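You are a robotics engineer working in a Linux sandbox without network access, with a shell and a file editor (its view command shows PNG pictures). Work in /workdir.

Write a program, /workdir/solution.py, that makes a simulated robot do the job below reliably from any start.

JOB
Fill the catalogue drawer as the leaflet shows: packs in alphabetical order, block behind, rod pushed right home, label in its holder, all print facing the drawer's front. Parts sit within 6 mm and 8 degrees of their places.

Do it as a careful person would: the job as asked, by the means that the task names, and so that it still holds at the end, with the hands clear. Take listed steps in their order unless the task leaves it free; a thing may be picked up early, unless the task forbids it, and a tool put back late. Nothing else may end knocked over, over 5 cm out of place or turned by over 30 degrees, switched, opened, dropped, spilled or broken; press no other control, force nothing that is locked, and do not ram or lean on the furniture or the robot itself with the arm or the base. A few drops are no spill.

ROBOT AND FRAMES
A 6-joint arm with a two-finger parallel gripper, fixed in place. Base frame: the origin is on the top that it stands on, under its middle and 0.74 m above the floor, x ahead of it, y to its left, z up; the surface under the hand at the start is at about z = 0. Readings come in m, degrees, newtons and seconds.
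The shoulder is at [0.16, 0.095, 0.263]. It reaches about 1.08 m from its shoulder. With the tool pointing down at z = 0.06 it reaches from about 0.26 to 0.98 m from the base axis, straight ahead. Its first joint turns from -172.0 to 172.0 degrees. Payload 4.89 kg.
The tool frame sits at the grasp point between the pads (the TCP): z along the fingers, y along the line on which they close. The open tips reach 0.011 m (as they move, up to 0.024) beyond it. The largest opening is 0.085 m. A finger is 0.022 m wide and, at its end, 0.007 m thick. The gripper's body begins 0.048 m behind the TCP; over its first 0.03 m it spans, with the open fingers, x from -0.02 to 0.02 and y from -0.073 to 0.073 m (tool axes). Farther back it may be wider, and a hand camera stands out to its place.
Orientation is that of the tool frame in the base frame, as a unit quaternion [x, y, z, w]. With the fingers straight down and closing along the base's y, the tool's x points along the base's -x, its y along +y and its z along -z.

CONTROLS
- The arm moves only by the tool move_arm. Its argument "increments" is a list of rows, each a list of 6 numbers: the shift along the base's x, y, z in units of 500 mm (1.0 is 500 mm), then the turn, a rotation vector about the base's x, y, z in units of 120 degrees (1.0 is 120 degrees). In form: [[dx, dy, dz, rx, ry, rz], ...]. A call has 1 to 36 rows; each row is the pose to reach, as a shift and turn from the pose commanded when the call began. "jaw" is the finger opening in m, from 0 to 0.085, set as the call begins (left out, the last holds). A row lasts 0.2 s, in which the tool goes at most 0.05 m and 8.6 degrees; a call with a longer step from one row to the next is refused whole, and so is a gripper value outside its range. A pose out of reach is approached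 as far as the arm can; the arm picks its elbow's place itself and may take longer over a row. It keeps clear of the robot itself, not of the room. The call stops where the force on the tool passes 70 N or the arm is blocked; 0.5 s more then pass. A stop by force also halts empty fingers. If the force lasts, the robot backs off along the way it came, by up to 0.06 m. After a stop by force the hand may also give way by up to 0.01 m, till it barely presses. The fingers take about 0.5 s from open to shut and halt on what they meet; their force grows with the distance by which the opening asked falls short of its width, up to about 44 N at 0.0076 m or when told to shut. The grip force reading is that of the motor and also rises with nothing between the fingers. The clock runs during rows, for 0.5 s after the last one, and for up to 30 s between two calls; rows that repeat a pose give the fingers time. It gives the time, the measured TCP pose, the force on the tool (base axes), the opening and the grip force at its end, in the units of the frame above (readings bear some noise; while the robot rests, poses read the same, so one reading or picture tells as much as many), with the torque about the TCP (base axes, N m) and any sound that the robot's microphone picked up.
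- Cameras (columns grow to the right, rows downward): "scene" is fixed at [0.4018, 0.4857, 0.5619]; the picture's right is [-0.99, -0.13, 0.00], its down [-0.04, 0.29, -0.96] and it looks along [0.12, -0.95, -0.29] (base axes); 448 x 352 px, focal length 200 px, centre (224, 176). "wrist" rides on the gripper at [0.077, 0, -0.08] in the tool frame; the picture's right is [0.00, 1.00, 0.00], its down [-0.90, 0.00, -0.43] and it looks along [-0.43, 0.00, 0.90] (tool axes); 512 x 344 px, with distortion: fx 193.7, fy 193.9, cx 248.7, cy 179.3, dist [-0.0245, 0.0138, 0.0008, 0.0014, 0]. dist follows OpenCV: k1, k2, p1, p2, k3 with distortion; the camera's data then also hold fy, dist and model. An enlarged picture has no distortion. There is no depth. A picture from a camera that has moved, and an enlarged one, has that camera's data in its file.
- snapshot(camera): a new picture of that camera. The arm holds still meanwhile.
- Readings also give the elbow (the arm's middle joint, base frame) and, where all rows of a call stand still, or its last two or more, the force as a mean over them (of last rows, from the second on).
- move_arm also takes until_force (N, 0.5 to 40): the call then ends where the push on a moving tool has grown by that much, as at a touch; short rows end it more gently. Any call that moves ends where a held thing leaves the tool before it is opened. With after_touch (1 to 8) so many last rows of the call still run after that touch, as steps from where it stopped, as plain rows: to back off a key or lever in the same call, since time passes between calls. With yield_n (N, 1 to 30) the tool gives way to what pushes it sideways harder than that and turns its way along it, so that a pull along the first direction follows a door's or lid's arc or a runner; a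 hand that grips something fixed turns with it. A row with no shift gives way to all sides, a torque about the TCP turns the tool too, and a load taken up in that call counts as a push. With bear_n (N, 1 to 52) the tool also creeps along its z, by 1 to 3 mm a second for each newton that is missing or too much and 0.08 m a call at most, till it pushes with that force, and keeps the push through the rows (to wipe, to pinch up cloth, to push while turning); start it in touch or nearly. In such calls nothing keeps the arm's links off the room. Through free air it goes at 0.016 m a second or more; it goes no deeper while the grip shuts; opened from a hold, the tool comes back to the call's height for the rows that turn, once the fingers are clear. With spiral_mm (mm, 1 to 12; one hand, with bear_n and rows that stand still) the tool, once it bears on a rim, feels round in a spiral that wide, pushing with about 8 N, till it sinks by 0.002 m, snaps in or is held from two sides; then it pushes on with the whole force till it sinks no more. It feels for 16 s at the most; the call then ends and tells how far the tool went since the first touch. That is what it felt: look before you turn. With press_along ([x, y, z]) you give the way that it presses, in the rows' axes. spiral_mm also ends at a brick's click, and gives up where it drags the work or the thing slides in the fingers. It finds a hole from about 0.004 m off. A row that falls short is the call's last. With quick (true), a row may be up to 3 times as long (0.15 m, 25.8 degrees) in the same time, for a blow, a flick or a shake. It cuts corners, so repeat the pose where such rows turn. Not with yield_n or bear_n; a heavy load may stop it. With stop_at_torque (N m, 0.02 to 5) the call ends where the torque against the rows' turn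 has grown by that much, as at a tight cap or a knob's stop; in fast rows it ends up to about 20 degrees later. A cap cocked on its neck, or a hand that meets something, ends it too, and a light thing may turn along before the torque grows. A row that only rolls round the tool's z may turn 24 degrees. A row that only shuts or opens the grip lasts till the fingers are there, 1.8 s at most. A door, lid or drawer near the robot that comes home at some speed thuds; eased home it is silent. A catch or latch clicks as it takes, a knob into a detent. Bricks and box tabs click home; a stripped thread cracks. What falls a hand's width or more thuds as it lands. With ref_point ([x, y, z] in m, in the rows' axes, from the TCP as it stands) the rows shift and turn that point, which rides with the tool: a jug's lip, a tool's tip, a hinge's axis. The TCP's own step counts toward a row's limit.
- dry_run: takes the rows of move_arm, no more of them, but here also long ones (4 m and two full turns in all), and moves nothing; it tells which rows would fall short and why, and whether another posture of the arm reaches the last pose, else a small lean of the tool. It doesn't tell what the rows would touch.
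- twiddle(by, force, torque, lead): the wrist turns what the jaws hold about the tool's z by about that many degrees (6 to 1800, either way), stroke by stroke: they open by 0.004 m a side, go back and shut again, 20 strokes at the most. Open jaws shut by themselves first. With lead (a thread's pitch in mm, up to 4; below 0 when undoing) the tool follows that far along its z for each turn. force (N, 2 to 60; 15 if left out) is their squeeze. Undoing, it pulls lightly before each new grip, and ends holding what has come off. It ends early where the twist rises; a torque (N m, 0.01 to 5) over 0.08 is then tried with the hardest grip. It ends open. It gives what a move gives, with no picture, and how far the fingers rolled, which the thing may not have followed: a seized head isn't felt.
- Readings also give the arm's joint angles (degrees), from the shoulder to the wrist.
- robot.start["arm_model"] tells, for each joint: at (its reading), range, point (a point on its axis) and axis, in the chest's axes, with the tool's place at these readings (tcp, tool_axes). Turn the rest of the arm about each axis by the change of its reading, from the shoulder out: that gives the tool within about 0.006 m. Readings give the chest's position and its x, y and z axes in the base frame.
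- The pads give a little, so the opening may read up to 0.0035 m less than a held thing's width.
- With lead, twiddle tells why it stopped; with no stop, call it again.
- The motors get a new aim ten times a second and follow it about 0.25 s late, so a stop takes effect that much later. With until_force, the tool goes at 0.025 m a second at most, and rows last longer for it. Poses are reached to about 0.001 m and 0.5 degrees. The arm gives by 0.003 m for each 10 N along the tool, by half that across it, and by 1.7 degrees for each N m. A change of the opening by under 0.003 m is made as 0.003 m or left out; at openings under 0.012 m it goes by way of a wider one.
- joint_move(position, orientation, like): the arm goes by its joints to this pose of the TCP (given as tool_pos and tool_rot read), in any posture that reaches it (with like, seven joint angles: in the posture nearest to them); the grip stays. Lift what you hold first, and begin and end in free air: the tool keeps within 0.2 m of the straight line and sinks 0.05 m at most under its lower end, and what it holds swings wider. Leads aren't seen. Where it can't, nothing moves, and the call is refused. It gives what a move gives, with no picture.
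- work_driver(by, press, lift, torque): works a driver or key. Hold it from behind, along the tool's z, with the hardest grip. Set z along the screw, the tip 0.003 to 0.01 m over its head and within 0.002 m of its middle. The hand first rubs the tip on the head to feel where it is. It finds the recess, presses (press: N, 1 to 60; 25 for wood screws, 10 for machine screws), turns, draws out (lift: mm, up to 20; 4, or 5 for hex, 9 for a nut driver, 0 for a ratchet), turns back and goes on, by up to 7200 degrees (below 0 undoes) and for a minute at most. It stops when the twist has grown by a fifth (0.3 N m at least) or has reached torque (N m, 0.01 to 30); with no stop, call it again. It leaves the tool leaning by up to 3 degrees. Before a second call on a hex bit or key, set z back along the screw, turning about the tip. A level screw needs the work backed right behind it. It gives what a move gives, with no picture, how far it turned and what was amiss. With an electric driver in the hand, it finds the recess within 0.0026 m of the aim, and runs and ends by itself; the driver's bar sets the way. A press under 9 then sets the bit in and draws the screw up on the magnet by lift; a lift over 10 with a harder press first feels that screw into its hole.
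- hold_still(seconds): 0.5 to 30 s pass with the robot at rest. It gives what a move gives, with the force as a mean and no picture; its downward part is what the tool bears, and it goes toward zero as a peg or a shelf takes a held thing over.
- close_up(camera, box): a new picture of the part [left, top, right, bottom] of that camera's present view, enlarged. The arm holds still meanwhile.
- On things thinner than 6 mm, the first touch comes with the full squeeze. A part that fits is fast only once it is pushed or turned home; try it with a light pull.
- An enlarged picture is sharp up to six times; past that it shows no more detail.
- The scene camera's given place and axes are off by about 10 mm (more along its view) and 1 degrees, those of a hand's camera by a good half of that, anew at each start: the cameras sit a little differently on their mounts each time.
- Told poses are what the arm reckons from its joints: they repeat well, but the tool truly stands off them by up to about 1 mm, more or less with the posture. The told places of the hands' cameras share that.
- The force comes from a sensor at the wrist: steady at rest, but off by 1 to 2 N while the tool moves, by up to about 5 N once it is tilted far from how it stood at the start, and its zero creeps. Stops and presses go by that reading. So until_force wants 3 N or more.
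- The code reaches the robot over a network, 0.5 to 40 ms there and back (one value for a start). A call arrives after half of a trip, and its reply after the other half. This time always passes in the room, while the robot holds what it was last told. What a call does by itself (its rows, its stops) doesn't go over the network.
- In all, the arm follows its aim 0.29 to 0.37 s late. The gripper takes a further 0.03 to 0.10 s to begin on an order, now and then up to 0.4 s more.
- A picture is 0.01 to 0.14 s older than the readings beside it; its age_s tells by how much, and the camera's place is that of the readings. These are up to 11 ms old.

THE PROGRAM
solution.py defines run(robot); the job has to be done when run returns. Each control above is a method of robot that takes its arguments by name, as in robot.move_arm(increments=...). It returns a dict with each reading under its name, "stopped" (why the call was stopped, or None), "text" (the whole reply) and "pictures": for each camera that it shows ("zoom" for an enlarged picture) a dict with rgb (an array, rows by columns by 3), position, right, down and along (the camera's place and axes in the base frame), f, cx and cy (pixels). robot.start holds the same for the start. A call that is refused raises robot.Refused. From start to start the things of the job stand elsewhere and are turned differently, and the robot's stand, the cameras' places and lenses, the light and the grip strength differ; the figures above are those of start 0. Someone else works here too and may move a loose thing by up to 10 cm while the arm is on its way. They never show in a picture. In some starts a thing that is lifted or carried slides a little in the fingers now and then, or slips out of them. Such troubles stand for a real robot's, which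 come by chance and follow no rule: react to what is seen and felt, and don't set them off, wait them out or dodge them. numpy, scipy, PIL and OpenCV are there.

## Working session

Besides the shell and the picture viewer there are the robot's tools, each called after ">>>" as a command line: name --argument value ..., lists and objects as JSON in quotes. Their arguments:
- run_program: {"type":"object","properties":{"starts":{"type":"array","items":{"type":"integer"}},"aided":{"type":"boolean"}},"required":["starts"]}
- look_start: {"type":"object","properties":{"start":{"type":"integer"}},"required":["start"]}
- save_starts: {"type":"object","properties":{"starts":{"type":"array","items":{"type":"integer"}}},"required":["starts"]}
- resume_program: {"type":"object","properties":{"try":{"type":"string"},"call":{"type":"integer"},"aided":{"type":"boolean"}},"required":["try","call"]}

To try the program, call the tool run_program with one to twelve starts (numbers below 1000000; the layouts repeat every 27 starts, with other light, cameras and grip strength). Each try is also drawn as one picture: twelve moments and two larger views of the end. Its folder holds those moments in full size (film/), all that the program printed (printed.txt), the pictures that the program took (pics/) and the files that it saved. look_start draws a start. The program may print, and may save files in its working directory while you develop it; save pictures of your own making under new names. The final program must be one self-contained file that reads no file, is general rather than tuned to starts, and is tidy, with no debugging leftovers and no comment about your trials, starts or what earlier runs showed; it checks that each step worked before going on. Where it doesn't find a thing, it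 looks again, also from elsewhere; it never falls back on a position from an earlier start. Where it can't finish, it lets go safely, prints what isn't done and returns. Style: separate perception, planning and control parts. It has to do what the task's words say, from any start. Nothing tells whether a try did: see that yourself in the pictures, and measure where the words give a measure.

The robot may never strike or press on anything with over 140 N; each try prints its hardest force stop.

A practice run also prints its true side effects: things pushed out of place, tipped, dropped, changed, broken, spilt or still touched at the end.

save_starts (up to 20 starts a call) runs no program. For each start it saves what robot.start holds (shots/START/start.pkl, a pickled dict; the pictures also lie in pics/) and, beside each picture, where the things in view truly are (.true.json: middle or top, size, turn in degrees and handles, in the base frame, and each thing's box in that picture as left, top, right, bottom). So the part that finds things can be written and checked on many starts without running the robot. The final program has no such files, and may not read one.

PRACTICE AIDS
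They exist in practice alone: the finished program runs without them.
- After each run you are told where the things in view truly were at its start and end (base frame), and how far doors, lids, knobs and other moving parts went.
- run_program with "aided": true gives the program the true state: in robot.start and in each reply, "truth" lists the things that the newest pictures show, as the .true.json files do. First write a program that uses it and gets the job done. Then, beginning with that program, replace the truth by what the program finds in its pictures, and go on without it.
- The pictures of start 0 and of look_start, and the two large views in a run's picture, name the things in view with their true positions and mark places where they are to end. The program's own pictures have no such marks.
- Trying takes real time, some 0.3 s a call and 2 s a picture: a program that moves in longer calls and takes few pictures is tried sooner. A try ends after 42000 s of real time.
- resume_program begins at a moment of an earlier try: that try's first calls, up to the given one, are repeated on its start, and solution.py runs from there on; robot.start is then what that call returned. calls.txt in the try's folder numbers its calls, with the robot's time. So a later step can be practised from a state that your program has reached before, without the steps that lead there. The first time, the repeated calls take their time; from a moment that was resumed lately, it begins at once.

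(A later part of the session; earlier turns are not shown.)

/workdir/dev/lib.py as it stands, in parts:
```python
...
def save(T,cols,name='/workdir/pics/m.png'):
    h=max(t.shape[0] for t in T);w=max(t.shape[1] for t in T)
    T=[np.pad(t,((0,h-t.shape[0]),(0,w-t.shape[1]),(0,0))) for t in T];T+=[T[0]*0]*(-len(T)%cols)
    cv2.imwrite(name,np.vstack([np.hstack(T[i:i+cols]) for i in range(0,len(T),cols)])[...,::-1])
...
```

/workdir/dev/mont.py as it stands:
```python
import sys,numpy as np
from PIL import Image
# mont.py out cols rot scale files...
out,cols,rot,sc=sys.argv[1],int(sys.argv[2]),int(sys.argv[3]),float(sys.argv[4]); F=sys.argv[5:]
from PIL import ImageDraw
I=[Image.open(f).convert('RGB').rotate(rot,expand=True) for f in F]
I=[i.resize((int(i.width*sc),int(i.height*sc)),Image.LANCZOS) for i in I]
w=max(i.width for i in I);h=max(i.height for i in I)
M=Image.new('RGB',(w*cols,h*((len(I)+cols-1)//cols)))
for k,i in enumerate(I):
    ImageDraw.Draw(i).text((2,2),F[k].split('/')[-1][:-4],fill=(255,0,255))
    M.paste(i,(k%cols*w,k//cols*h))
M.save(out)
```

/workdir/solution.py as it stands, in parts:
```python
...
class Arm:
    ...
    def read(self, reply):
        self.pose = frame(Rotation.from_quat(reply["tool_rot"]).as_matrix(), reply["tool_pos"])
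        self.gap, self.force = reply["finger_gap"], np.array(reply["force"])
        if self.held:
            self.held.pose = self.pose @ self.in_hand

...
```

View /tmp/ends.png

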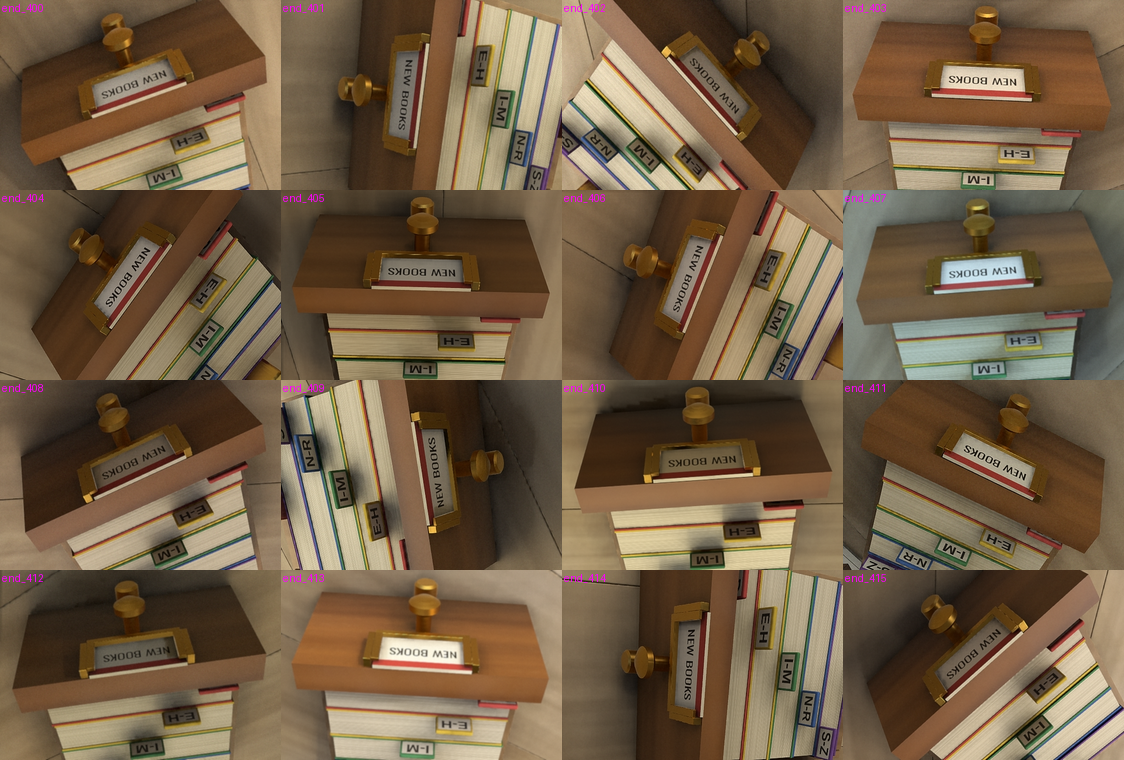

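```bash
cd /workdir && for r in 096_start400 096_start407 097_start412; do python dev/mont.py /tmp/m_$r.png 10 0 0.30 $(ls runs/$r/pics/*_zoom.png | sort -V | tail -n +22); done; python -c "
from PIL import Image;print(Image.open('/tmp/m_096_start400.png').size)"
```

```text
(1530, 1133)
```

View /tmp/m_096_start400.png

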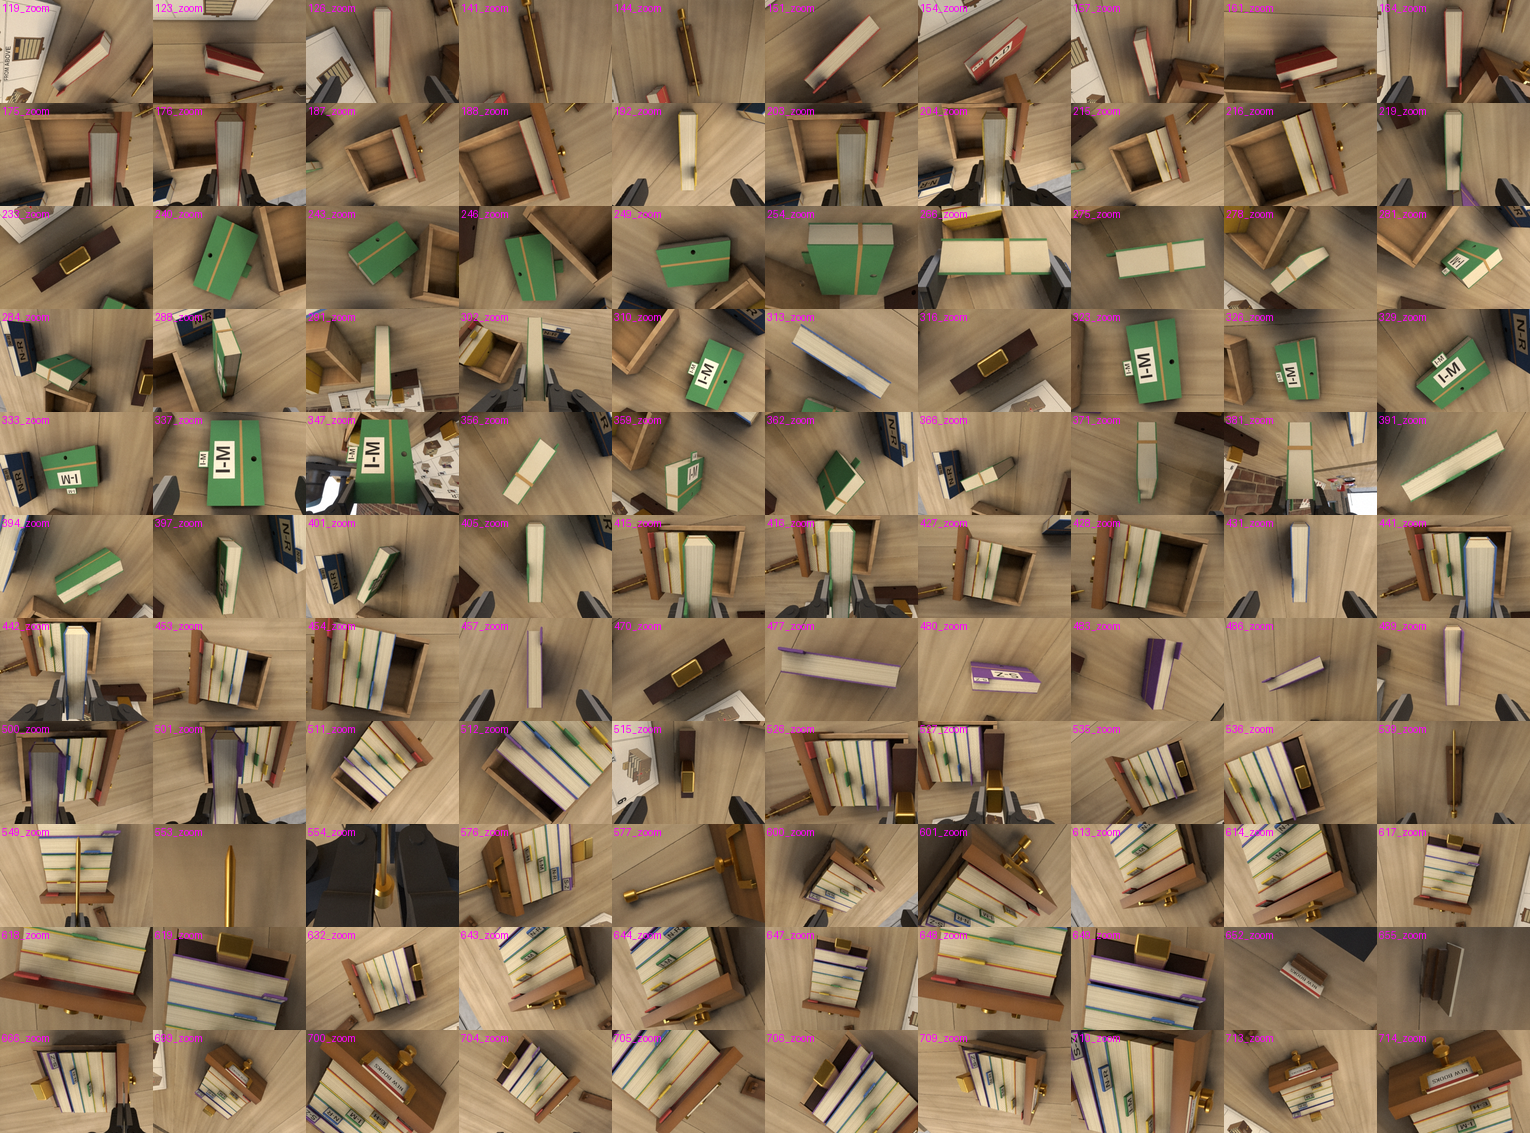

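View /tmp/m_096_start407.png

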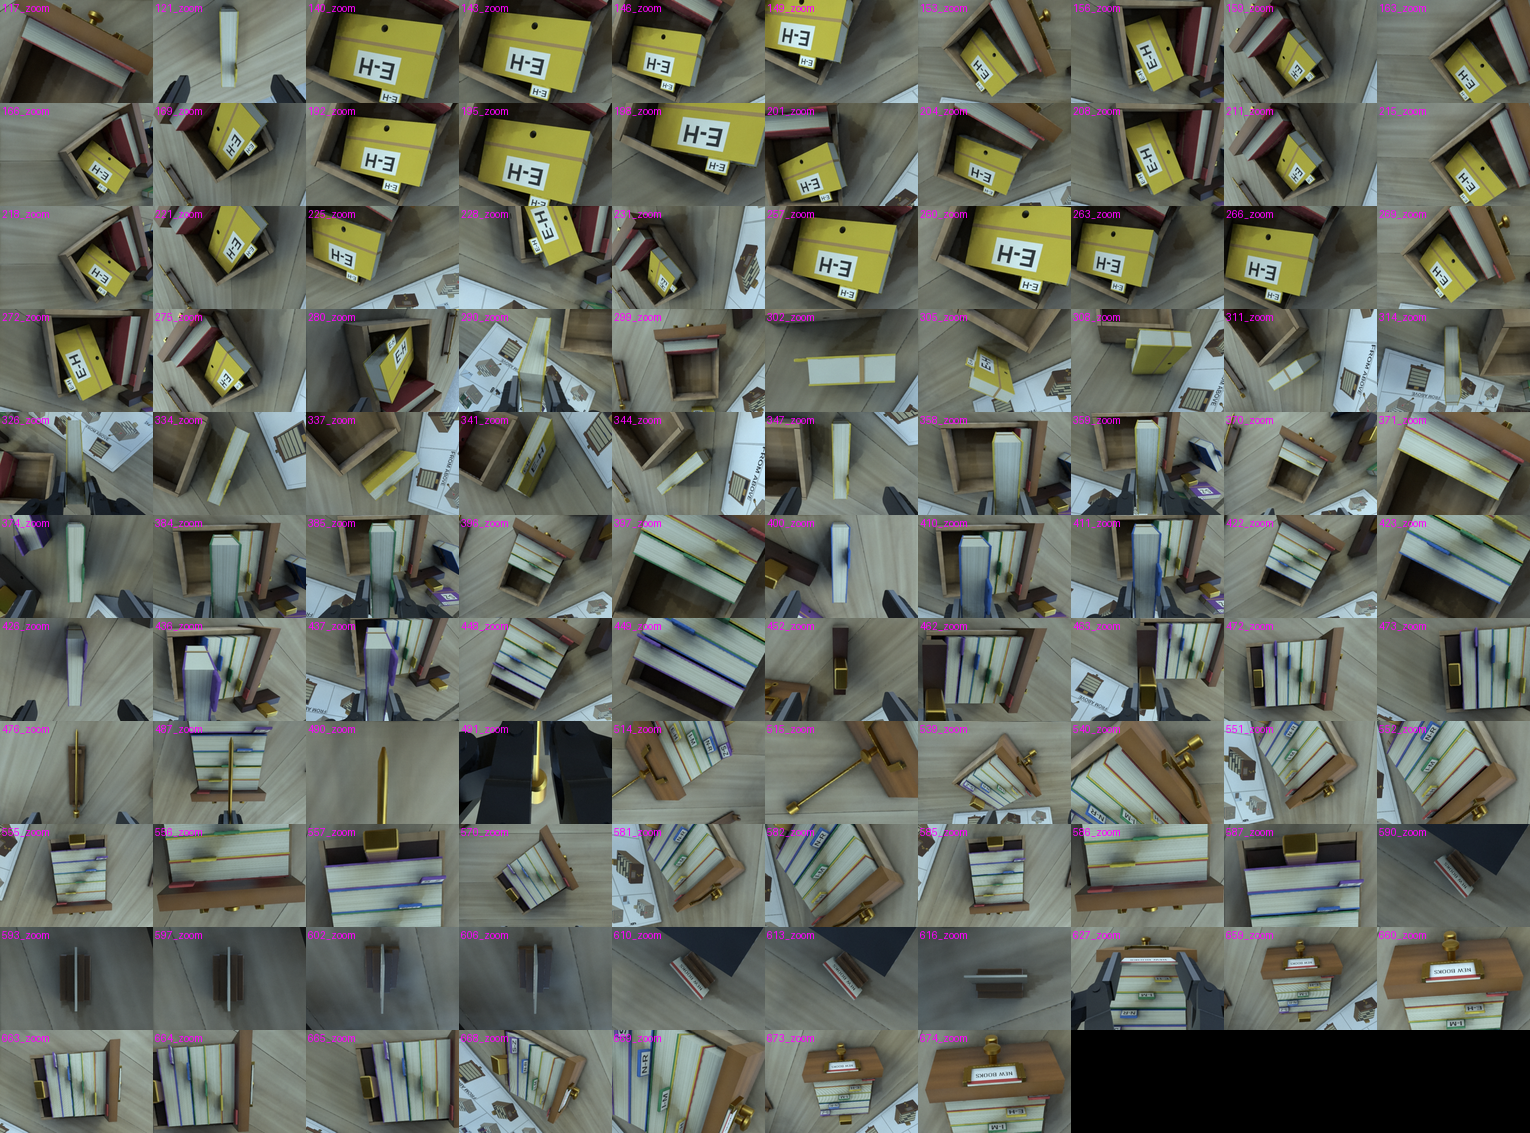

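View /tmp/m_097_start412.png

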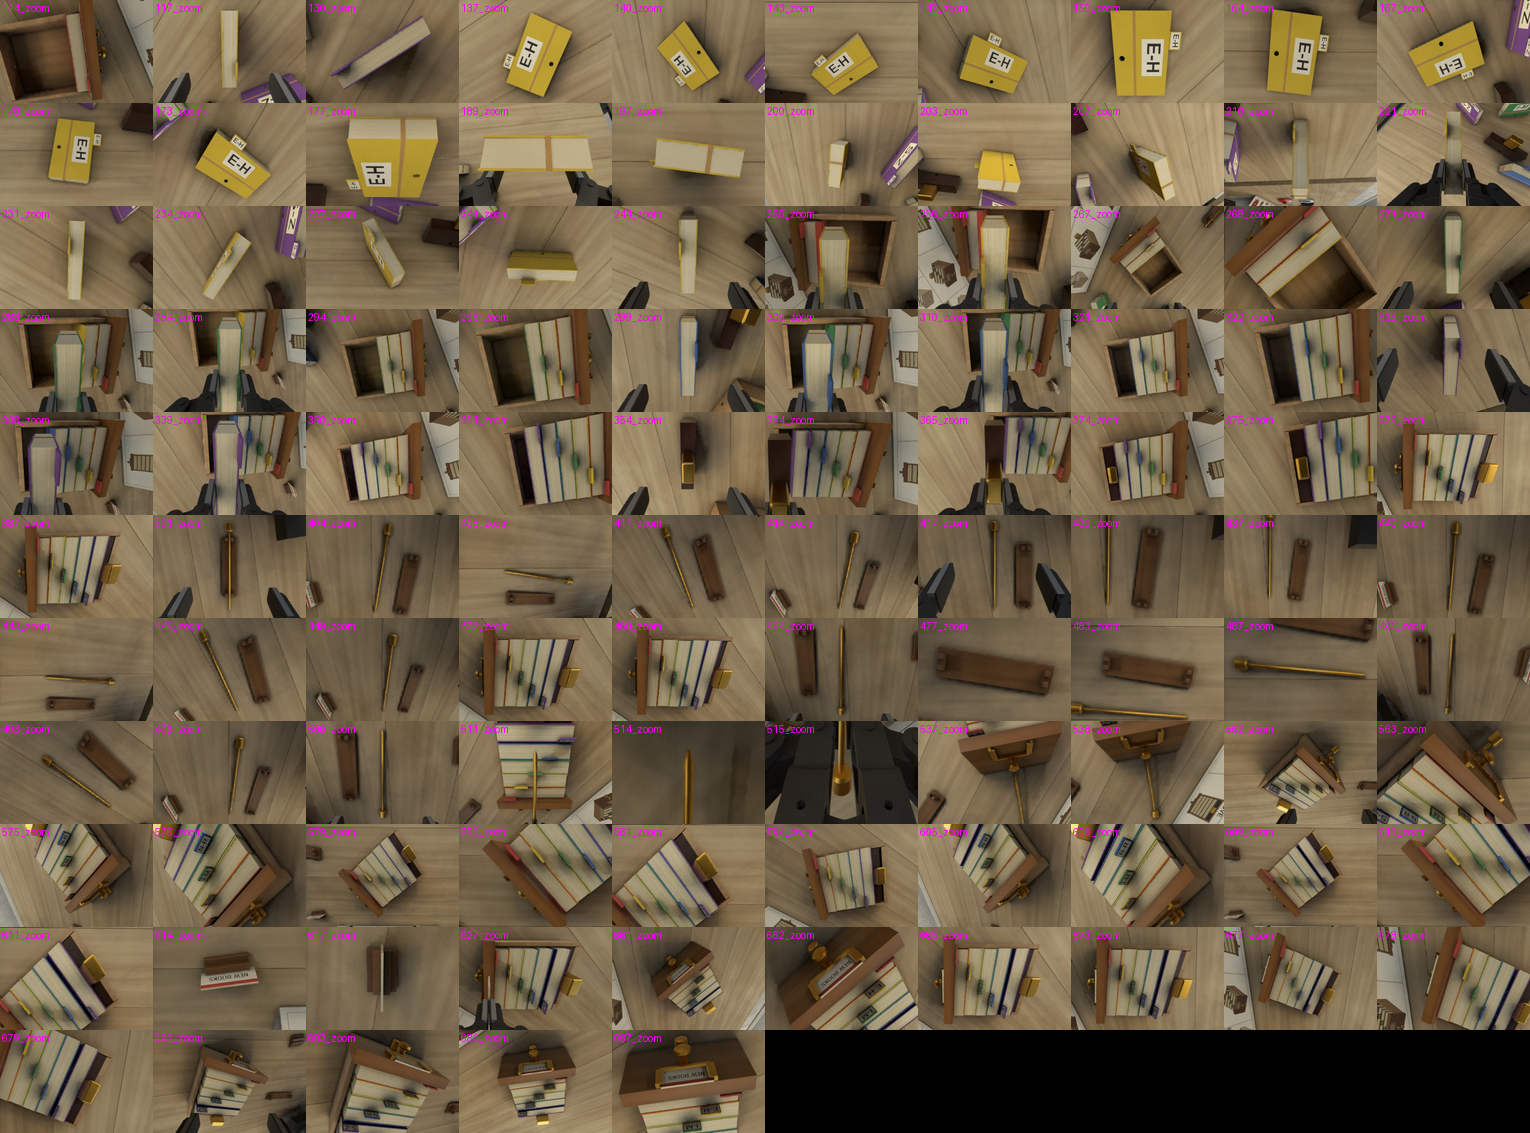

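```bash
cd /workdir && for r in 096_start406 097_start410 097_start413; do python dev/mont.py /tmp/m_$r.png 14 0 0.21 $(ls runs/$r/pics/*_zoom.png | sort -V | tail -n +16); done; python - <<'E'
from PIL import Image
I=[Image.open(f'/tmp/m_{r}.png') for r in ('096_start406','097_start410','097_start413')]
M=Image.new('RGB',(I[0].width,sum(i.height+10 for i in I)));y=0
for i in I: M.paste(i,(0,y));y+=i.height+10
M.save('/tmp/m3.png');print(M.size)
E
```

```text
(1498, 1326)
```

View /tmp/m3.png

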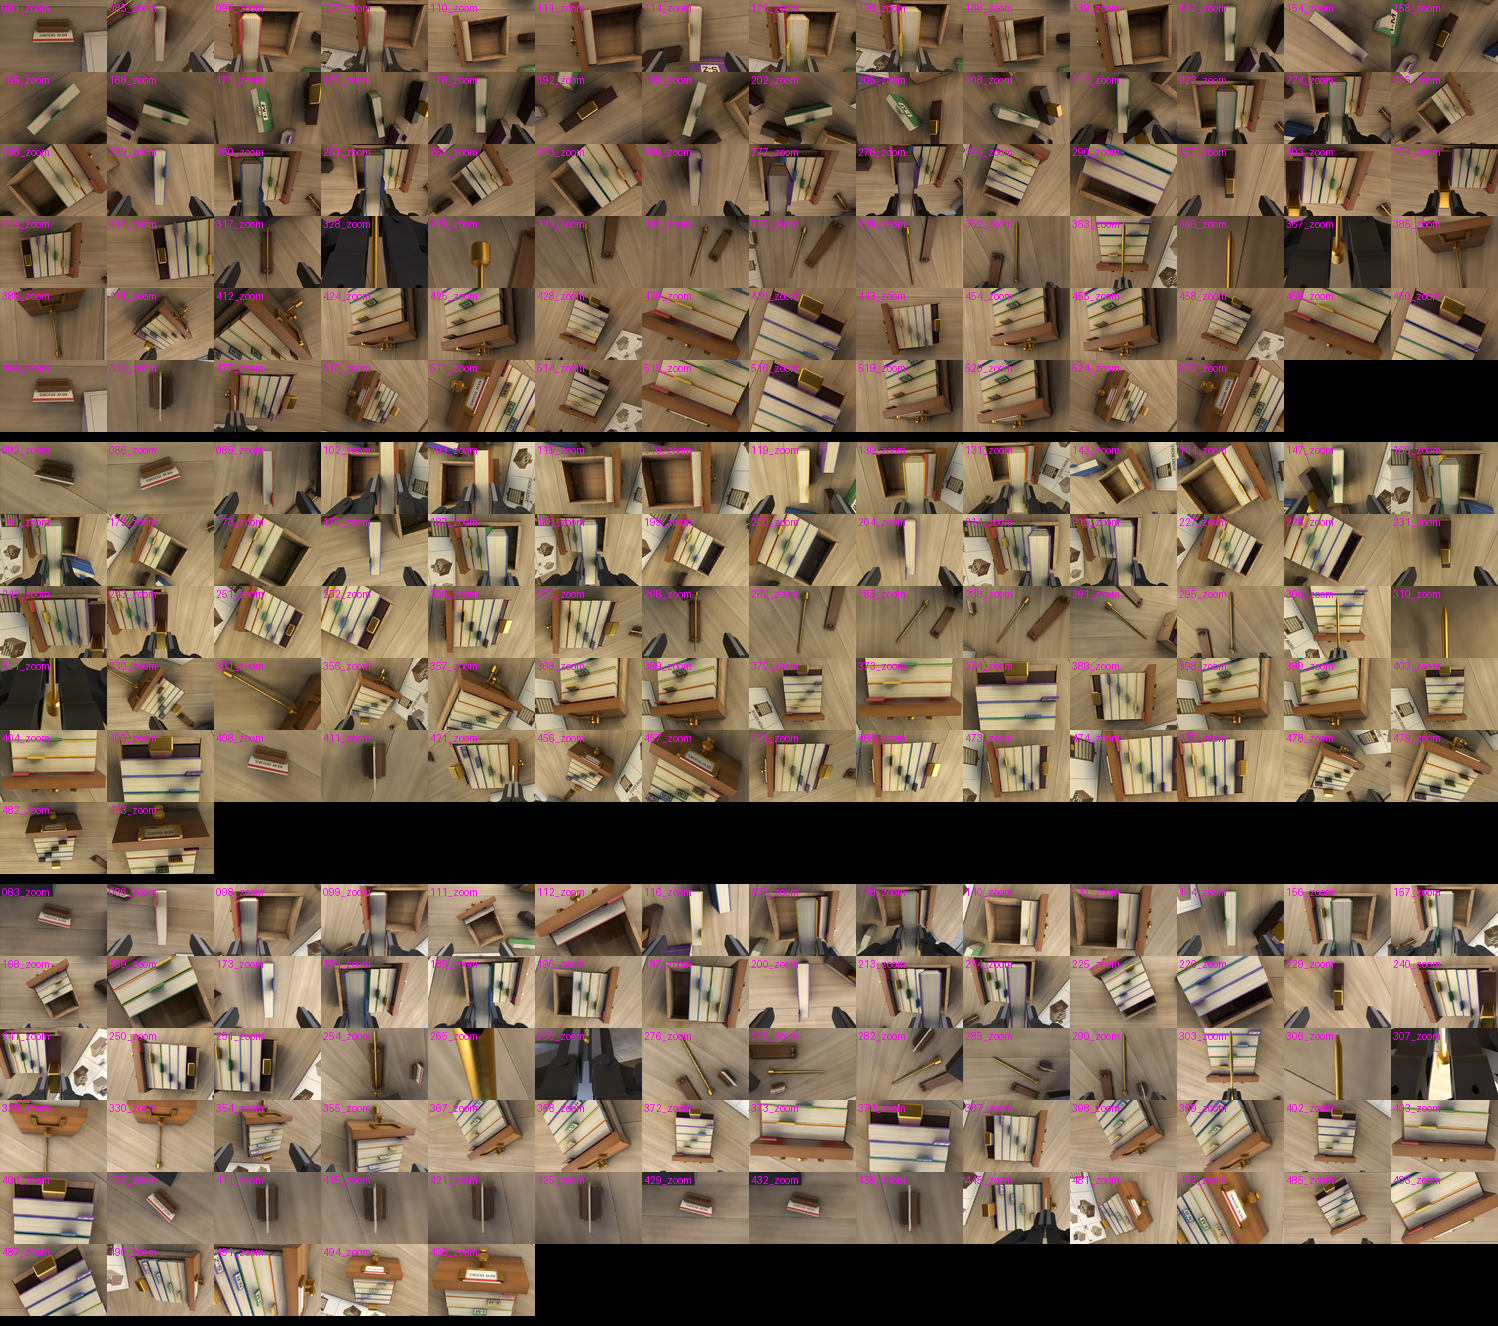

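```bash
cd /workdir && cmp solution.py runs/097_start415/solution.py && cmp solution.py runs/096_start400/solution.py && echo same; grep -n -i "open(\|pickle\|truth\|print(\|trial\|start [0-9]\|debug\|todo\|imwrite\|import " solution.py; echo ---; grep -n "#" solution.py | grep -v "# ====" | cut -c1-170; python - <<'E'
import ast,re,collections
s=open('/workdir/solution.py').read();t=ast.parse(s)
words=collections.Counter(re.findall(r'\w+',s))
for n in ast.walk(t):
    if isinstance(n,(ast.FunctionDef,ast.ClassDef)) and words[n.name]<2 and not n.name.startswith('__'): print('unused',n.name)
for n in t.body:
    if isinstance(n,ast.Assign):
        for m in ast.walk(n.targets[0]):
            if isinstance(m,ast.Name) and words[m.id]<2: print('unused const',m.id)
print(max(map(len,s.splitlines())))
E
```

```text
same
6:import contextlib
7:import copy
8:import functools
9:import itertools
11:import cv2
12:import numpy as np
13:from scipy.spatial import ConvexHull
14:from scipy.spatial.transform import Rotation
1371:def trials(across, other, weight):
1967:    def check_print(self):
2128:                self.scout.check_print()
2259:        for number, offset in enumerate(trials((0, -2.5, 2.5, -5, 5), (0, -1.8), 0.7)):
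2302:        for across, up in trials((0, -3, 3), (0, -3, 3, -6, 6), 2.5):
2500:            print("The drawer is filled.")
2502:            print(f"Gave up because {setback}. Not done: {', '.join(step[0] for step in left)}.")
2506:            print(f"The hand could not be cleared because {setback}.")
---
29:# Geometry
126:# Shapes. Drawn in millimetres: x is the long side, print faces -y, z is up.
191:PACK_COLOURS = ("red", "yellow", "green", "blue", "purple")  # A-D, E-H, I-M, N-R, S-Z
386:POLE = (-0.09, -0.17)  # its place on the robot's stand
496:# Perception
499:# Mean and spread of log brightness, log red/green and log blue/green, against the table's.
518:NEAR_TIE = 0.015  # a difference in likeness that tells nothing
520:# Ways to slip between the pads: the spans of a twist with z downward, search steps, and a bonus for the likely ones.
667:        self.pads, self.hand = self.hand, Shape(1)  # here the hand is the subject, and hides nothing
680:        self.least = 0.12 * len(chosen)  # a shape that is all but hidden must not score on a few points
984:# Planning
987:CRUISE = 0.115  # height at which the hand and its load pass over everything loose
989:POLE_RADIUS, LINK_RADII = 0.033, np.array([51, 57, 45, 39, 51, 68, 62, 62, 62]) * MM  # from the elbow to the wrist
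1317:DROOP = 3.5  # of a rod that is only started in its hole
1319:LABEL_OVERRUN = 7 * MM  # how far past its place the label may go in feeling for the holder's side
1507:        if thing is self.world.rod:  # sideways it would only roll
1517:            spots = spots[Boxes([(np.eye(4), thing.shape.solids[1:])]).distances(spots) > 0.018]  # clear of the tab
1579:# Control
2000:# The job
2003:# How far from its place in the drawer a part is looked for, as a twist.
2044:                thing.pose = planned  # a sheet is measured poorly from its edge
128
```

>>> run_program --starts '[416,417,418,419,420,421]' --aided false

```text
start 416: the program ran to its end; ended at 7844 s after 3112 calls; force stops 0; side effects: none; picture: runs/098_start416/film.png
truly, at the start (base frame, m): oak catalogue drawer middle [0.25, 0.454, 0.048], turned -15.0 degrees; red card pack middle [0.323, 0.242, 0.046], turned 81.0 degrees; yellow card pack middle [0.107, 0.777, 0.046], turned -86.0 degrees; green card pack middle [0.451, 0.697, 0.046], turned -98.0 degrees; blue card pack middle [0.188, 0.721, 0.046], turned -71.0 degrees; purple card pack middle [0.353, 0.869, 0.046], turned 93.0 degrees; follower block middle [0.352, 0.719, 0.048], turned -85.0 degrees; brass card rod middle [0.247, 0.148, 0.02], turned 2.0 degrees; drawer label middle [0.341, 0.056, 0.022], turned -119.0 degrees
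truly, at the end (base frame, m): oak catalogue drawer middle [0.252, 0.458, 0.048], turned 14.0 degrees; yellow card pack middle [0.257, 0.437, 0.052], turned 14.0 degrees; green card pack middle [0.251, 0.461, 0.052], turned 14.0 degrees; blue card pack middle [0.246, 0.484, 0.052], turned 14.0 degrees; purple card pack middle [0.24, 0.508, 0.052], turned 14.0 degrees; slotted label stand middle [0.341, 0.056, 0.007], turned -119.0 degrees; rod rest middle [0.246, 0.147, 0.012], turned -87.0 degrees
Gave up because the label is not where it was. Not done: fitting the label, putting the drawer back, the last check.

start 417: the program ran to its end; ended at 843 s after 511 calls; force stops 0; side effects: none; picture: runs/098_start417/film.png
truly, at the start (base frame, m): oak catalogue drawer middle [0.445, 0.037, 0.048], turned -102.0 degrees; red card pack middle [0.329, -0.151, 0.046], turned -108.0 degrees; yellow card pack middle [0.549, 0.373, 0.046], turned -165.0 degrees; green card pack middle [0.728, 0.065, 0.046], turned -112.0 degrees; blue card pack middle [0.576, 0.285, 0.046], turned -126.0 degrees; purple card pack middle [0.752, 0.291, 0.046], turned 142.0 degrees; follower block middle [0.643, 0.178, 0.048], turned -42.0 degrees; brass card rod middle [0.199, -0.13, 0.005], turned -36.0 degrees; slotted label stand middle [0.172, -0.284, 0.007], turned -116.0 degrees; rod rest middle [0.163, -0.092, 0.012], turned -135.0 degrees; catalogue leaflet middle [0.78, -0.112, 0.133], turned -137.0 degrees
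truly, at the end (base frame, m): oak catalogue drawer middle [0.445, 0.035, 0.048], turned -103.0 degrees; red card pack middle [0.4, 0.045, 0.052], turned -103.0 degrees; yellow card pack middle [0.424, 0.039, 0.052], turned -103.0 degrees; green card pack middle [0.448, 0.035, 0.052], turned -103.0 degrees; blue card pack middle [0.472, 0.029, 0.052], turned -103.0 degrees; purple card pack middle [0.496, 0.024, 0.052], turned -103.0 degrees; follower block middle [0.52, 0.019, 0.054], turned -103.0 degrees; brass card rod middle [0.446, 0.035, 0.017], turned -103.0 degrees; drawer label middle [0.367, 0.053, 0.081], turned -103.0 degrees; rod rest middle [0.163, -0.092, 0.012], turned -135.0 degrees
The drawer is filled.

start 418: the program ran to its end; ended at 687 s after 413 calls; force stops 0; side effects: none; picture: runs/098_start418/film.png
truly, at the start (base frame, m): oak catalogue drawer middle [0.344, 0.498, 0.048], turned -155.0 degrees; red card pack middle [0.489, 0.27, 0.046], turned -37.0 degrees; yellow card pack middle [0.178, 0.862, 0.046], turned -69.0 degrees; green card pack middle [0.417, 0.755, 0.046], turned -149.0 degrees; blue card pack middle [0.107, 0.681, 0.046], turned -72.0 degrees; purple card pack middle [0.451, 0.884, 0.046], turned -14.0 degrees; follower block middle [0.304, 0.707, 0.048], turned -77.0 degrees; brass card rod middle [0.262, 0.192, 0.02], turned -27.0 degrees; drawer label middle [0.444, 0.098, 0.022], turned -99.0 degrees; slotted label stand middle [0.444, 0.098, 0.007], turned -99.0 degrees; catalogue leaflet middle [0.616, 0.566, 0.133], turned -87.0 degrees; rod rest middle [0.261, 0.192, 0.012], turned -117.0 degrees
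truly, at the end (base frame, m): oak catalogue drawer middle [0.345, 0.495, 0.048], turned -154.0 degrees; red card pack middle [0.326, 0.537, 0.052], turned -154.0 degrees; yellow card pack middle [0.336, 0.515, 0.052], turned -154.0 degrees; green card pack middle [0.346, 0.493, 0.052], turned -154.0 degrees; blue card pack middle [0.358, 0.47, 0.052], turned -154.0 degrees; purple card pack middle [0.367, 0.446, 0.052], turned -154.0 degrees; follower block middle [0.379, 0.425, 0.054], turned 26.0 degrees; brass card rod middle [0.346, 0.495, 0.017], turned -154.0 degrees; drawer label middle [0.311, 0.568, 0.081], turned -154.0 degrees; catalogue leaflet middle [0.616, 0.566, 0.133], turned -87.0 degrees
The drawer is filled.

start 419: the program ran to its end; ended at 779 s after 473 calls; force stops 0; side effects: none; picture: runs/098_start419/film.png
truly, at the start (base frame, m): oak catalogue drawer middle [0.335, 0.225, 0.048], turned 101.0 degrees; red card pack middle [0.388, -0.005, 0.046], turned -65.0 degrees; yellow card pack middle [0.178, 0.654, 0.046], turned 118.0 degrees; green card pack middle [0.409, 0.463, 0.046], turned -97.0 degrees; blue card pack middle [0.128, 0.399, 0.046], turned 157.0 degrees; purple card pack middle [0.332, 0.621, 0.046], turned -99.0 degrees; follower block middle [0.227, 0.461, 0.048], turned -90.0 degrees; brass card rod middle [0.216, -0.067, 0.02], turned -33.0 degrees; catalogue leaflet middle [0.576, 0.193, 0.133], turned -94.0 degrees
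truly, at the end (base frame, m): oak catalogue drawer middle [0.336, 0.225, 0.048], turned 103.0 degrees; red card pack middle [0.381, 0.236, 0.052], turned 103.0 degrees; yellow card pack middle [0.357, 0.231, 0.052], turned 103.0 degrees; green card pack middle [0.334, 0.225, 0.052], turned 103.0 degrees; blue card pack middle [0.31, 0.22, 0.052], turned 103.0 degrees; purple card pack middle [0.283, 0.213, 0.052], turned 103.0 degrees; follower block middle [0.259, 0.206, 0.054], turned 103.0 degrees; brass card rod middle [0.335, 0.224, 0.017], turned 103.0 degrees; drawer label middle [0.413, 0.242, 0.081], turned 102.0 degrees; catalogue leaflet middle [0.576, 0.193, 0.133], turned -94.0 degrees
The drawer is filled.

start 420: the program ran to its end; ended at 713 s after 414 calls; force stops 0; side effects: none; picture: runs/098_start420/film.png
truly, at the start (base frame, m): oak catalogue drawer middle [0.264, 0.481, 0.048], turned 2.0 degrees; red card pack middle [0.404, 0.272, 0.046], turned -88.0 degrees; yellow card pack middle [0.178, 0.908, 0.046], turned -106.0 degrees; green card pack middle [0.484, 0.708, 0.046], turned -81.0 degrees; blue card pack middle [0.194, 0.657, 0.046], turned 134.0 degrees; purple card pack middle [0.399, 0.906, 0.046], turned -97.0 degrees; follower block middle [0.361, 0.694, 0.048], turned 169.0 degrees; brass card rod middle [0.064, 0.217, 0.02], turned -20.0 degrees; drawer label middle [0.359, 0.114, 0.022], turned -85.0 degrees; catalogue leaflet middle [0.591, 0.401, 0.133], turned -98.0 degrees; slotted label stand middle [0.359, 0.114, 0.007], turned -85.0 degrees
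truly, at the end (base frame, m): oak catalogue drawer middle [0.264, 0.484, 0.048], turned 2.0 degrees; red card pack middle [0.267, 0.439, 0.052], turned 2.0 degrees; yellow card pack middle [0.266, 0.463, 0.052], turned 2.0 degrees; green card pack middle [0.264, 0.487, 0.052], turned 2.0 degrees; blue card pack middle [0.263, 0.511, 0.052], turned 2.0 degrees; purple card pack middle [0.263, 0.54, 0.052], turned 2.0 degrees; follower block middle [0.261, 0.564, 0.054], turned -178.0 degrees; brass card rod middle [0.264, 0.485, 0.017], turned 2.0 degrees; drawer label middle [0.267, 0.405, 0.081], turned 2.0 degrees; rod rest middle [0.063, 0.216, 0.012], turned -110.0 degrees; catalogue leaflet middle [0.591, 0.401, 0.133], turned -98.0 degrees; slotted label stand middle [0.359, 0.114, 0.007], turned -85.0 degrees
The drawer is filled.

start 421: the program ran to its end; ended at 645 s after 385 calls; force stops 0; side effects: none; picture: runs/098_start421/film.png
truly, at the start (base frame, m): oak catalogue drawer middle [0.305, 0.478, 0.048], turned -28.0 degrees; red card pack middle [0.294, 0.165, 0.046], turned 72.0 degrees; yellow card pack middle [0.097, 0.806, 0.046], turned 87.0 degrees; green card pack middle [0.384, 0.712, 0.046], turned -115.0 degrees; blue card pack middle [0.203, 0.694, 0.046], turned -123.0 degrees; purple card pack middle [0.186, 0.837, 0.046], turned -47.0 degrees; follower block middle [0.295, 0.76, 0.048], turned -90.0 degrees; brass card rod middle [0.104, 0.298, 0.02], turned 7.0 degrees; drawer label middle [0.363, 0.105, 0.022], turned -71.0 degrees; rod rest middle [0.104, 0.297, 0.012], turned -83.0 degrees; catalogue leaflet middle [0.611, 0.547, 0.133], turned -95.0 degrees
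truly, at the end (base frame, m): oak catalogue drawer middle [0.306, 0.48, 0.048], turned -28.0 degrees; red card pack middle [0.285, 0.44, 0.052], turned -28.0 degrees; yellow card pack middle [0.296, 0.461, 0.052], turned -28.0 degrees; green card pack middle [0.308, 0.483, 0.052], turned -28.0 degrees; blue card pack middle [0.32, 0.504, 0.052], turned -28.0 degrees; purple card pack middle [0.331, 0.525, 0.052], turned -28.0 degrees; follower block middle [0.342, 0.546, 0.054], turned 152.0 degrees; brass card rod middle [0.307, 0.481, 0.017], turned -29.0 degrees; drawer label middle [0.268, 0.411, 0.081], turned -28.0 degrees; rod rest middle [0.104, 0.297, 0.012], turned -83.0 degrees; slotted label stand middle [0.363, 0.105, 0.007], turned -71.0 degrees; catalogue leaflet middle [0.611, 0.547, 0.133], turned -95.0 degrees
The drawer is filled.
```

>>> run_program --starts '[422,423,424,425,426]' --aided false

```text
start 422: the program ran to its end; ended at 794 s after 481 calls; force stops 0; side effects: none; picture: runs/099_start422/film.png
truly, at the start (base frame, m): oak catalogue drawer middle [0.526, -0.225, 0.048], turned 149.0 degrees; red card pack middle [0.339, -0.411, 0.046], turned 9.0 degrees; yellow card pack middle [0.881, -0.141, 0.046], turned -44.0 degrees; green card pack middle [0.681, -0.408, 0.046], turned -3.0 degrees; blue card pack middle [0.734, -0.234, 0.046], turned 174.0 degrees; purple card pack middle [0.839, -0.393, 0.046], turned 156.0 degrees; follower block middle [0.753, -0.303, 0.048], turned -6.0 degrees; brass card rod middle [0.179, -0.223, 0.005], turned 91.0 degrees; drawer label middle [0.165, -0.292, 0.022], turned -150.0 degrees; rod rest middle [0.25, -0.18, 0.012], turned 180.0 degrees; slotted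 label stand middle [0.165, -0.292, 0.007], turned -150.0 degrees; catalogue leaflet middle [0.553, -0.581, 0.133], turned -177.0 degrees
truly, at the end (base frame, m): oak catalogue drawer middle [0.525, -0.227, 0.048], turned 149.0 degrees; red card pack middle [0.548, -0.187, 0.052], turned 149.0 degrees; yellow card pack middle [0.536, -0.208, 0.052], turned 149.0 degrees; green card pack middle [0.523, -0.228, 0.052], turned 149.0 degrees; blue card pack middle [0.511, -0.249, 0.052], turned 149.0 degrees; purple card pack middle [0.495, -0.274, 0.052], turned 149.0 degrees; follower block middle [0.484, -0.295, 0.054], turned 149.0 degrees; brass card rod middle [0.524, -0.228, 0.017], turned 149.0 degrees; drawer label middle [0.566, -0.158, 0.081], turned 149.0 degrees; rod rest middle [0.25, -0.18, 0.012], turned 180.0 degrees
The drawer is filled.

start 423: the program ran to its end; ended at 763 s after 465 calls; force stops 0; side effects: none; picture: runs/099_start423/film.png
truly, at the start (base frame, m): oak catalogue drawer middle [0.251, 0.446, 0.048], turned -24.0 degrees; red card pack middle [0.433, 0.291, 0.046], turned 86.0 degrees; yellow card pack middle [0.091, 0.767, 0.046], turned -94.0 degrees; green card pack middle [0.378, 0.703, 0.046], turned -106.0 degrees; blue card pack middle [0.192, 0.661, 0.046], turned -85.0 degrees; purple card pack middle [0.374, 0.92, 0.046], turned -91.0 degrees; follower block middle [0.266, 0.666, 0.048], turned -74.0 degrees; brass card rod middle [0.166, 0.217, 0.02], turned -37.0 degrees; drawer label middle [0.405, 0.102, 0.022], turned -113.0 degrees; rod rest middle [0.166, 0.217, 0.012], turned -127.0 degrees
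truly, at the end (base frame, m): oak catalogue drawer middle [0.25, 0.445, 0.048], turned -23.0 degrees; red card pack middle [0.231, 0.404, 0.052], turned -23.0 degrees; yellow card pack middle [0.243, 0.426, 0.052], turned -23.0 degrees; green card pack middle [0.252, 0.448, 0.052], turned -23.0 degrees; blue card pack middle [0.261, 0.47, 0.052], turned -23.0 degrees; purple card pack middle [0.27, 0.493, 0.052], turned -23.0 degrees; follower block middle [0.28, 0.515, 0.054], turned 157.0 degrees; brass card rod middle [0.25, 0.446, 0.017], turned -24.0 degrees; drawer label middle [0.218, 0.373, 0.081], turned -23.0 degrees; rod rest middle [0.166, 0.217, 0.012], turned -127.0 degrees; slotted label stand middle [0.405, 0.102, 0.007], turned -113.0 degrees
The drawer is filled.

start 424: the program ran to its end; ended at 694 s after 405 calls; force stops 0; side effects: none; picture: runs/099_start424/film.png
truly, at the start (base frame, m): oak catalogue drawer middle [0.553, -0.212, 0.048], turned -25.0 degrees; red card pack middle [0.304, -0.304, 0.046], turned 177.0 degrees; yellow card pack middle [0.913, -0.105, 0.046], turned 163.0 degrees; green card pack middle [0.758, -0.42, 0.046], turned -48.0 degrees; blue card pack middle [0.816, -0.228, 0.046], turned 169.0 degrees; purple card pack middle [0.906, -0.444, 0.046], turned 12.0 degrees; follower block middle [0.786, -0.307, 0.048], turned -180.0 degrees; brass card rod middle [0.275, -0.077, 0.02], turned -53.0 degrees; drawer label middle [0.188, -0.38, 0.022], turned -165.0 degrees; rod rest middle [0.274, -0.078, 0.012], turned -143.0 degrees; slotted label stand middle [0.188, -0.38, 0.007], turned -165.0 degrees; catalogue leaflet middle [0.458, -0.575, 0.133], turned -174.0 degrees
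truly, at the end (base frame, m): oak catalogue drawer middle [0.554, -0.209, 0.048], turned -38.0 degrees; red card pack middle [0.526, -0.244, 0.052], turned -38.0 degrees; yellow card pack middle [0.54, -0.225, 0.052], turned -38.0 degrees; green card pack middle [0.555, -0.206, 0.052], turned -38.0 degrees; blue card pack middle [0.57, -0.187, 0.052], turned -38.0 degrees; purple card pack middle [0.585, -0.168, 0.052], turned -38.0 degrees; follower block middle [0.599, -0.149, 0.054], turned 142.0 degrees; brass card rod middle [0.555, -0.208, 0.017], turned -38.0 degrees; drawer label middle [0.505, -0.271, 0.081], turned -38.0 degrees; catalogue leaflet middle [0.458, -0.575, 0.133], turned -174.0 degrees; slotted label stand middle [0.188, -0.38, 0.007], turned -165.0 degrees
The drawer is filled.

start 425: the program ran to its end; ended at 663 s after 418 calls; force stops 0; side effects: none; picture: runs/099_start425/film.png
truly, at the start (base frame, m): oak catalogue drawer middle [0.481, -0.339, 0.048], turned -137.0 degrees; red card pack middle [0.263, -0.457, 0.046], turned 176.0 degrees; yellow card pack middle [0.866, -0.1, 0.046], turned 4.0 degrees; green card pack middle [0.794, -0.431, 0.046], turned 177.0 degrees; blue card pack middle [0.757, -0.231, 0.046], turned -141.0 degrees; purple card pack middle [0.958, -0.328, 0.046], turned 72.0 degrees; follower block middle [0.782, -0.327, 0.048], turned 173.0 degrees; brass card rod middle [0.248, -0.146, 0.02], turned -104.0 degrees; drawer label middle [0.173, -0.288, 0.022], turned -175.0 degrees
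truly, at the end (base frame, m): oak catalogue drawer middle [0.485, -0.345, 0.048], turned -149.0 degrees; red card pack middle [0.463, -0.304, 0.052], turned -149.0 degrees; yellow card pack middle [0.474, -0.326, 0.052], turned -149.0 degrees; green card pack middle [0.487, -0.346, 0.052], turned -149.0 degrees; blue card pack middle [0.5, -0.368, 0.052], turned -149.0 degrees; purple card pack middle [0.512, -0.392, 0.052], turned -150.0 degrees; follower block middle [0.525, -0.412, 0.054], turned 30.0 degrees; brass card rod middle [0.486, -0.345, 0.017], turned -149.0 degrees; drawer label middle [0.445, -0.276, 0.081], turned -149.0 degrees; rod rest middle [0.248, -0.146, 0.012], turned 166.0 degrees; slotted label stand middle [0.173, -0.288, 0.007], turned -175.0 degrees; catalogue leaflet middle [0.468, -0.618, 0.133], turned 176.0 degrees
The drawer is filled.

start 426: the program ran to its end; ended at 652 s after 401 calls; force stops 0; side effects: none; picture: runs/099_start426/film.png
truly, at the start (base frame, m): oak catalogue drawer middle [0.559, -0.244, 0.048], turned -32.0 degrees; red card pack middle [0.232, -0.483, 0.046], turned -168.0 degrees; yellow card pack middle [0.863, -0.209, 0.046], turned -154.0 degrees; green card pack middle [0.789, -0.383, 0.046], turned 176.0 degrees; blue card pack middle [0.737, -0.131, 0.046], turned -58.0 degrees; purple card pack middle [0.929, -0.386, 0.046], turned 154.0 degrees; follower block middle [0.801, -0.297, 0.048], turned 178.0 degrees; brass card rod middle [0.236, -0.271, 0.005], turned -115.0 degrees; drawer label middle [0.157, -0.4, 0.022], turned -177.0 degrees
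truly, at the end (base frame, m): oak catalogue drawer middle [0.561, -0.241, 0.048], turned -32.0 degrees; red card pack middle [0.537, -0.28, 0.052], turned -32.0 degrees; yellow card pack middle [0.55, -0.259, 0.052], turned -32.0 degrees; green card pack middle [0.561, -0.238, 0.052], turned -32.0 degrees; blue card pack middle [0.575, -0.218, 0.052], turned -32.0 degrees; purple card pack middle [0.588, -0.198, 0.052], turned -32.0 degrees; follower block middle [0.6, -0.177, 0.054], turned 148.0 degrees; brass card rod middle [0.561, -0.24, 0.017], turned -32.0 degrees; drawer label middle [0.519, -0.309, 0.081], turned -32.0 degrees; catalogue leaflet middle [0.586, -0.585, 0.133], turned -172.0 degrees; slotted label stand middle [0.157, -0.4, 0.007], turned -177.0 degrees
The drawer is filled.
```

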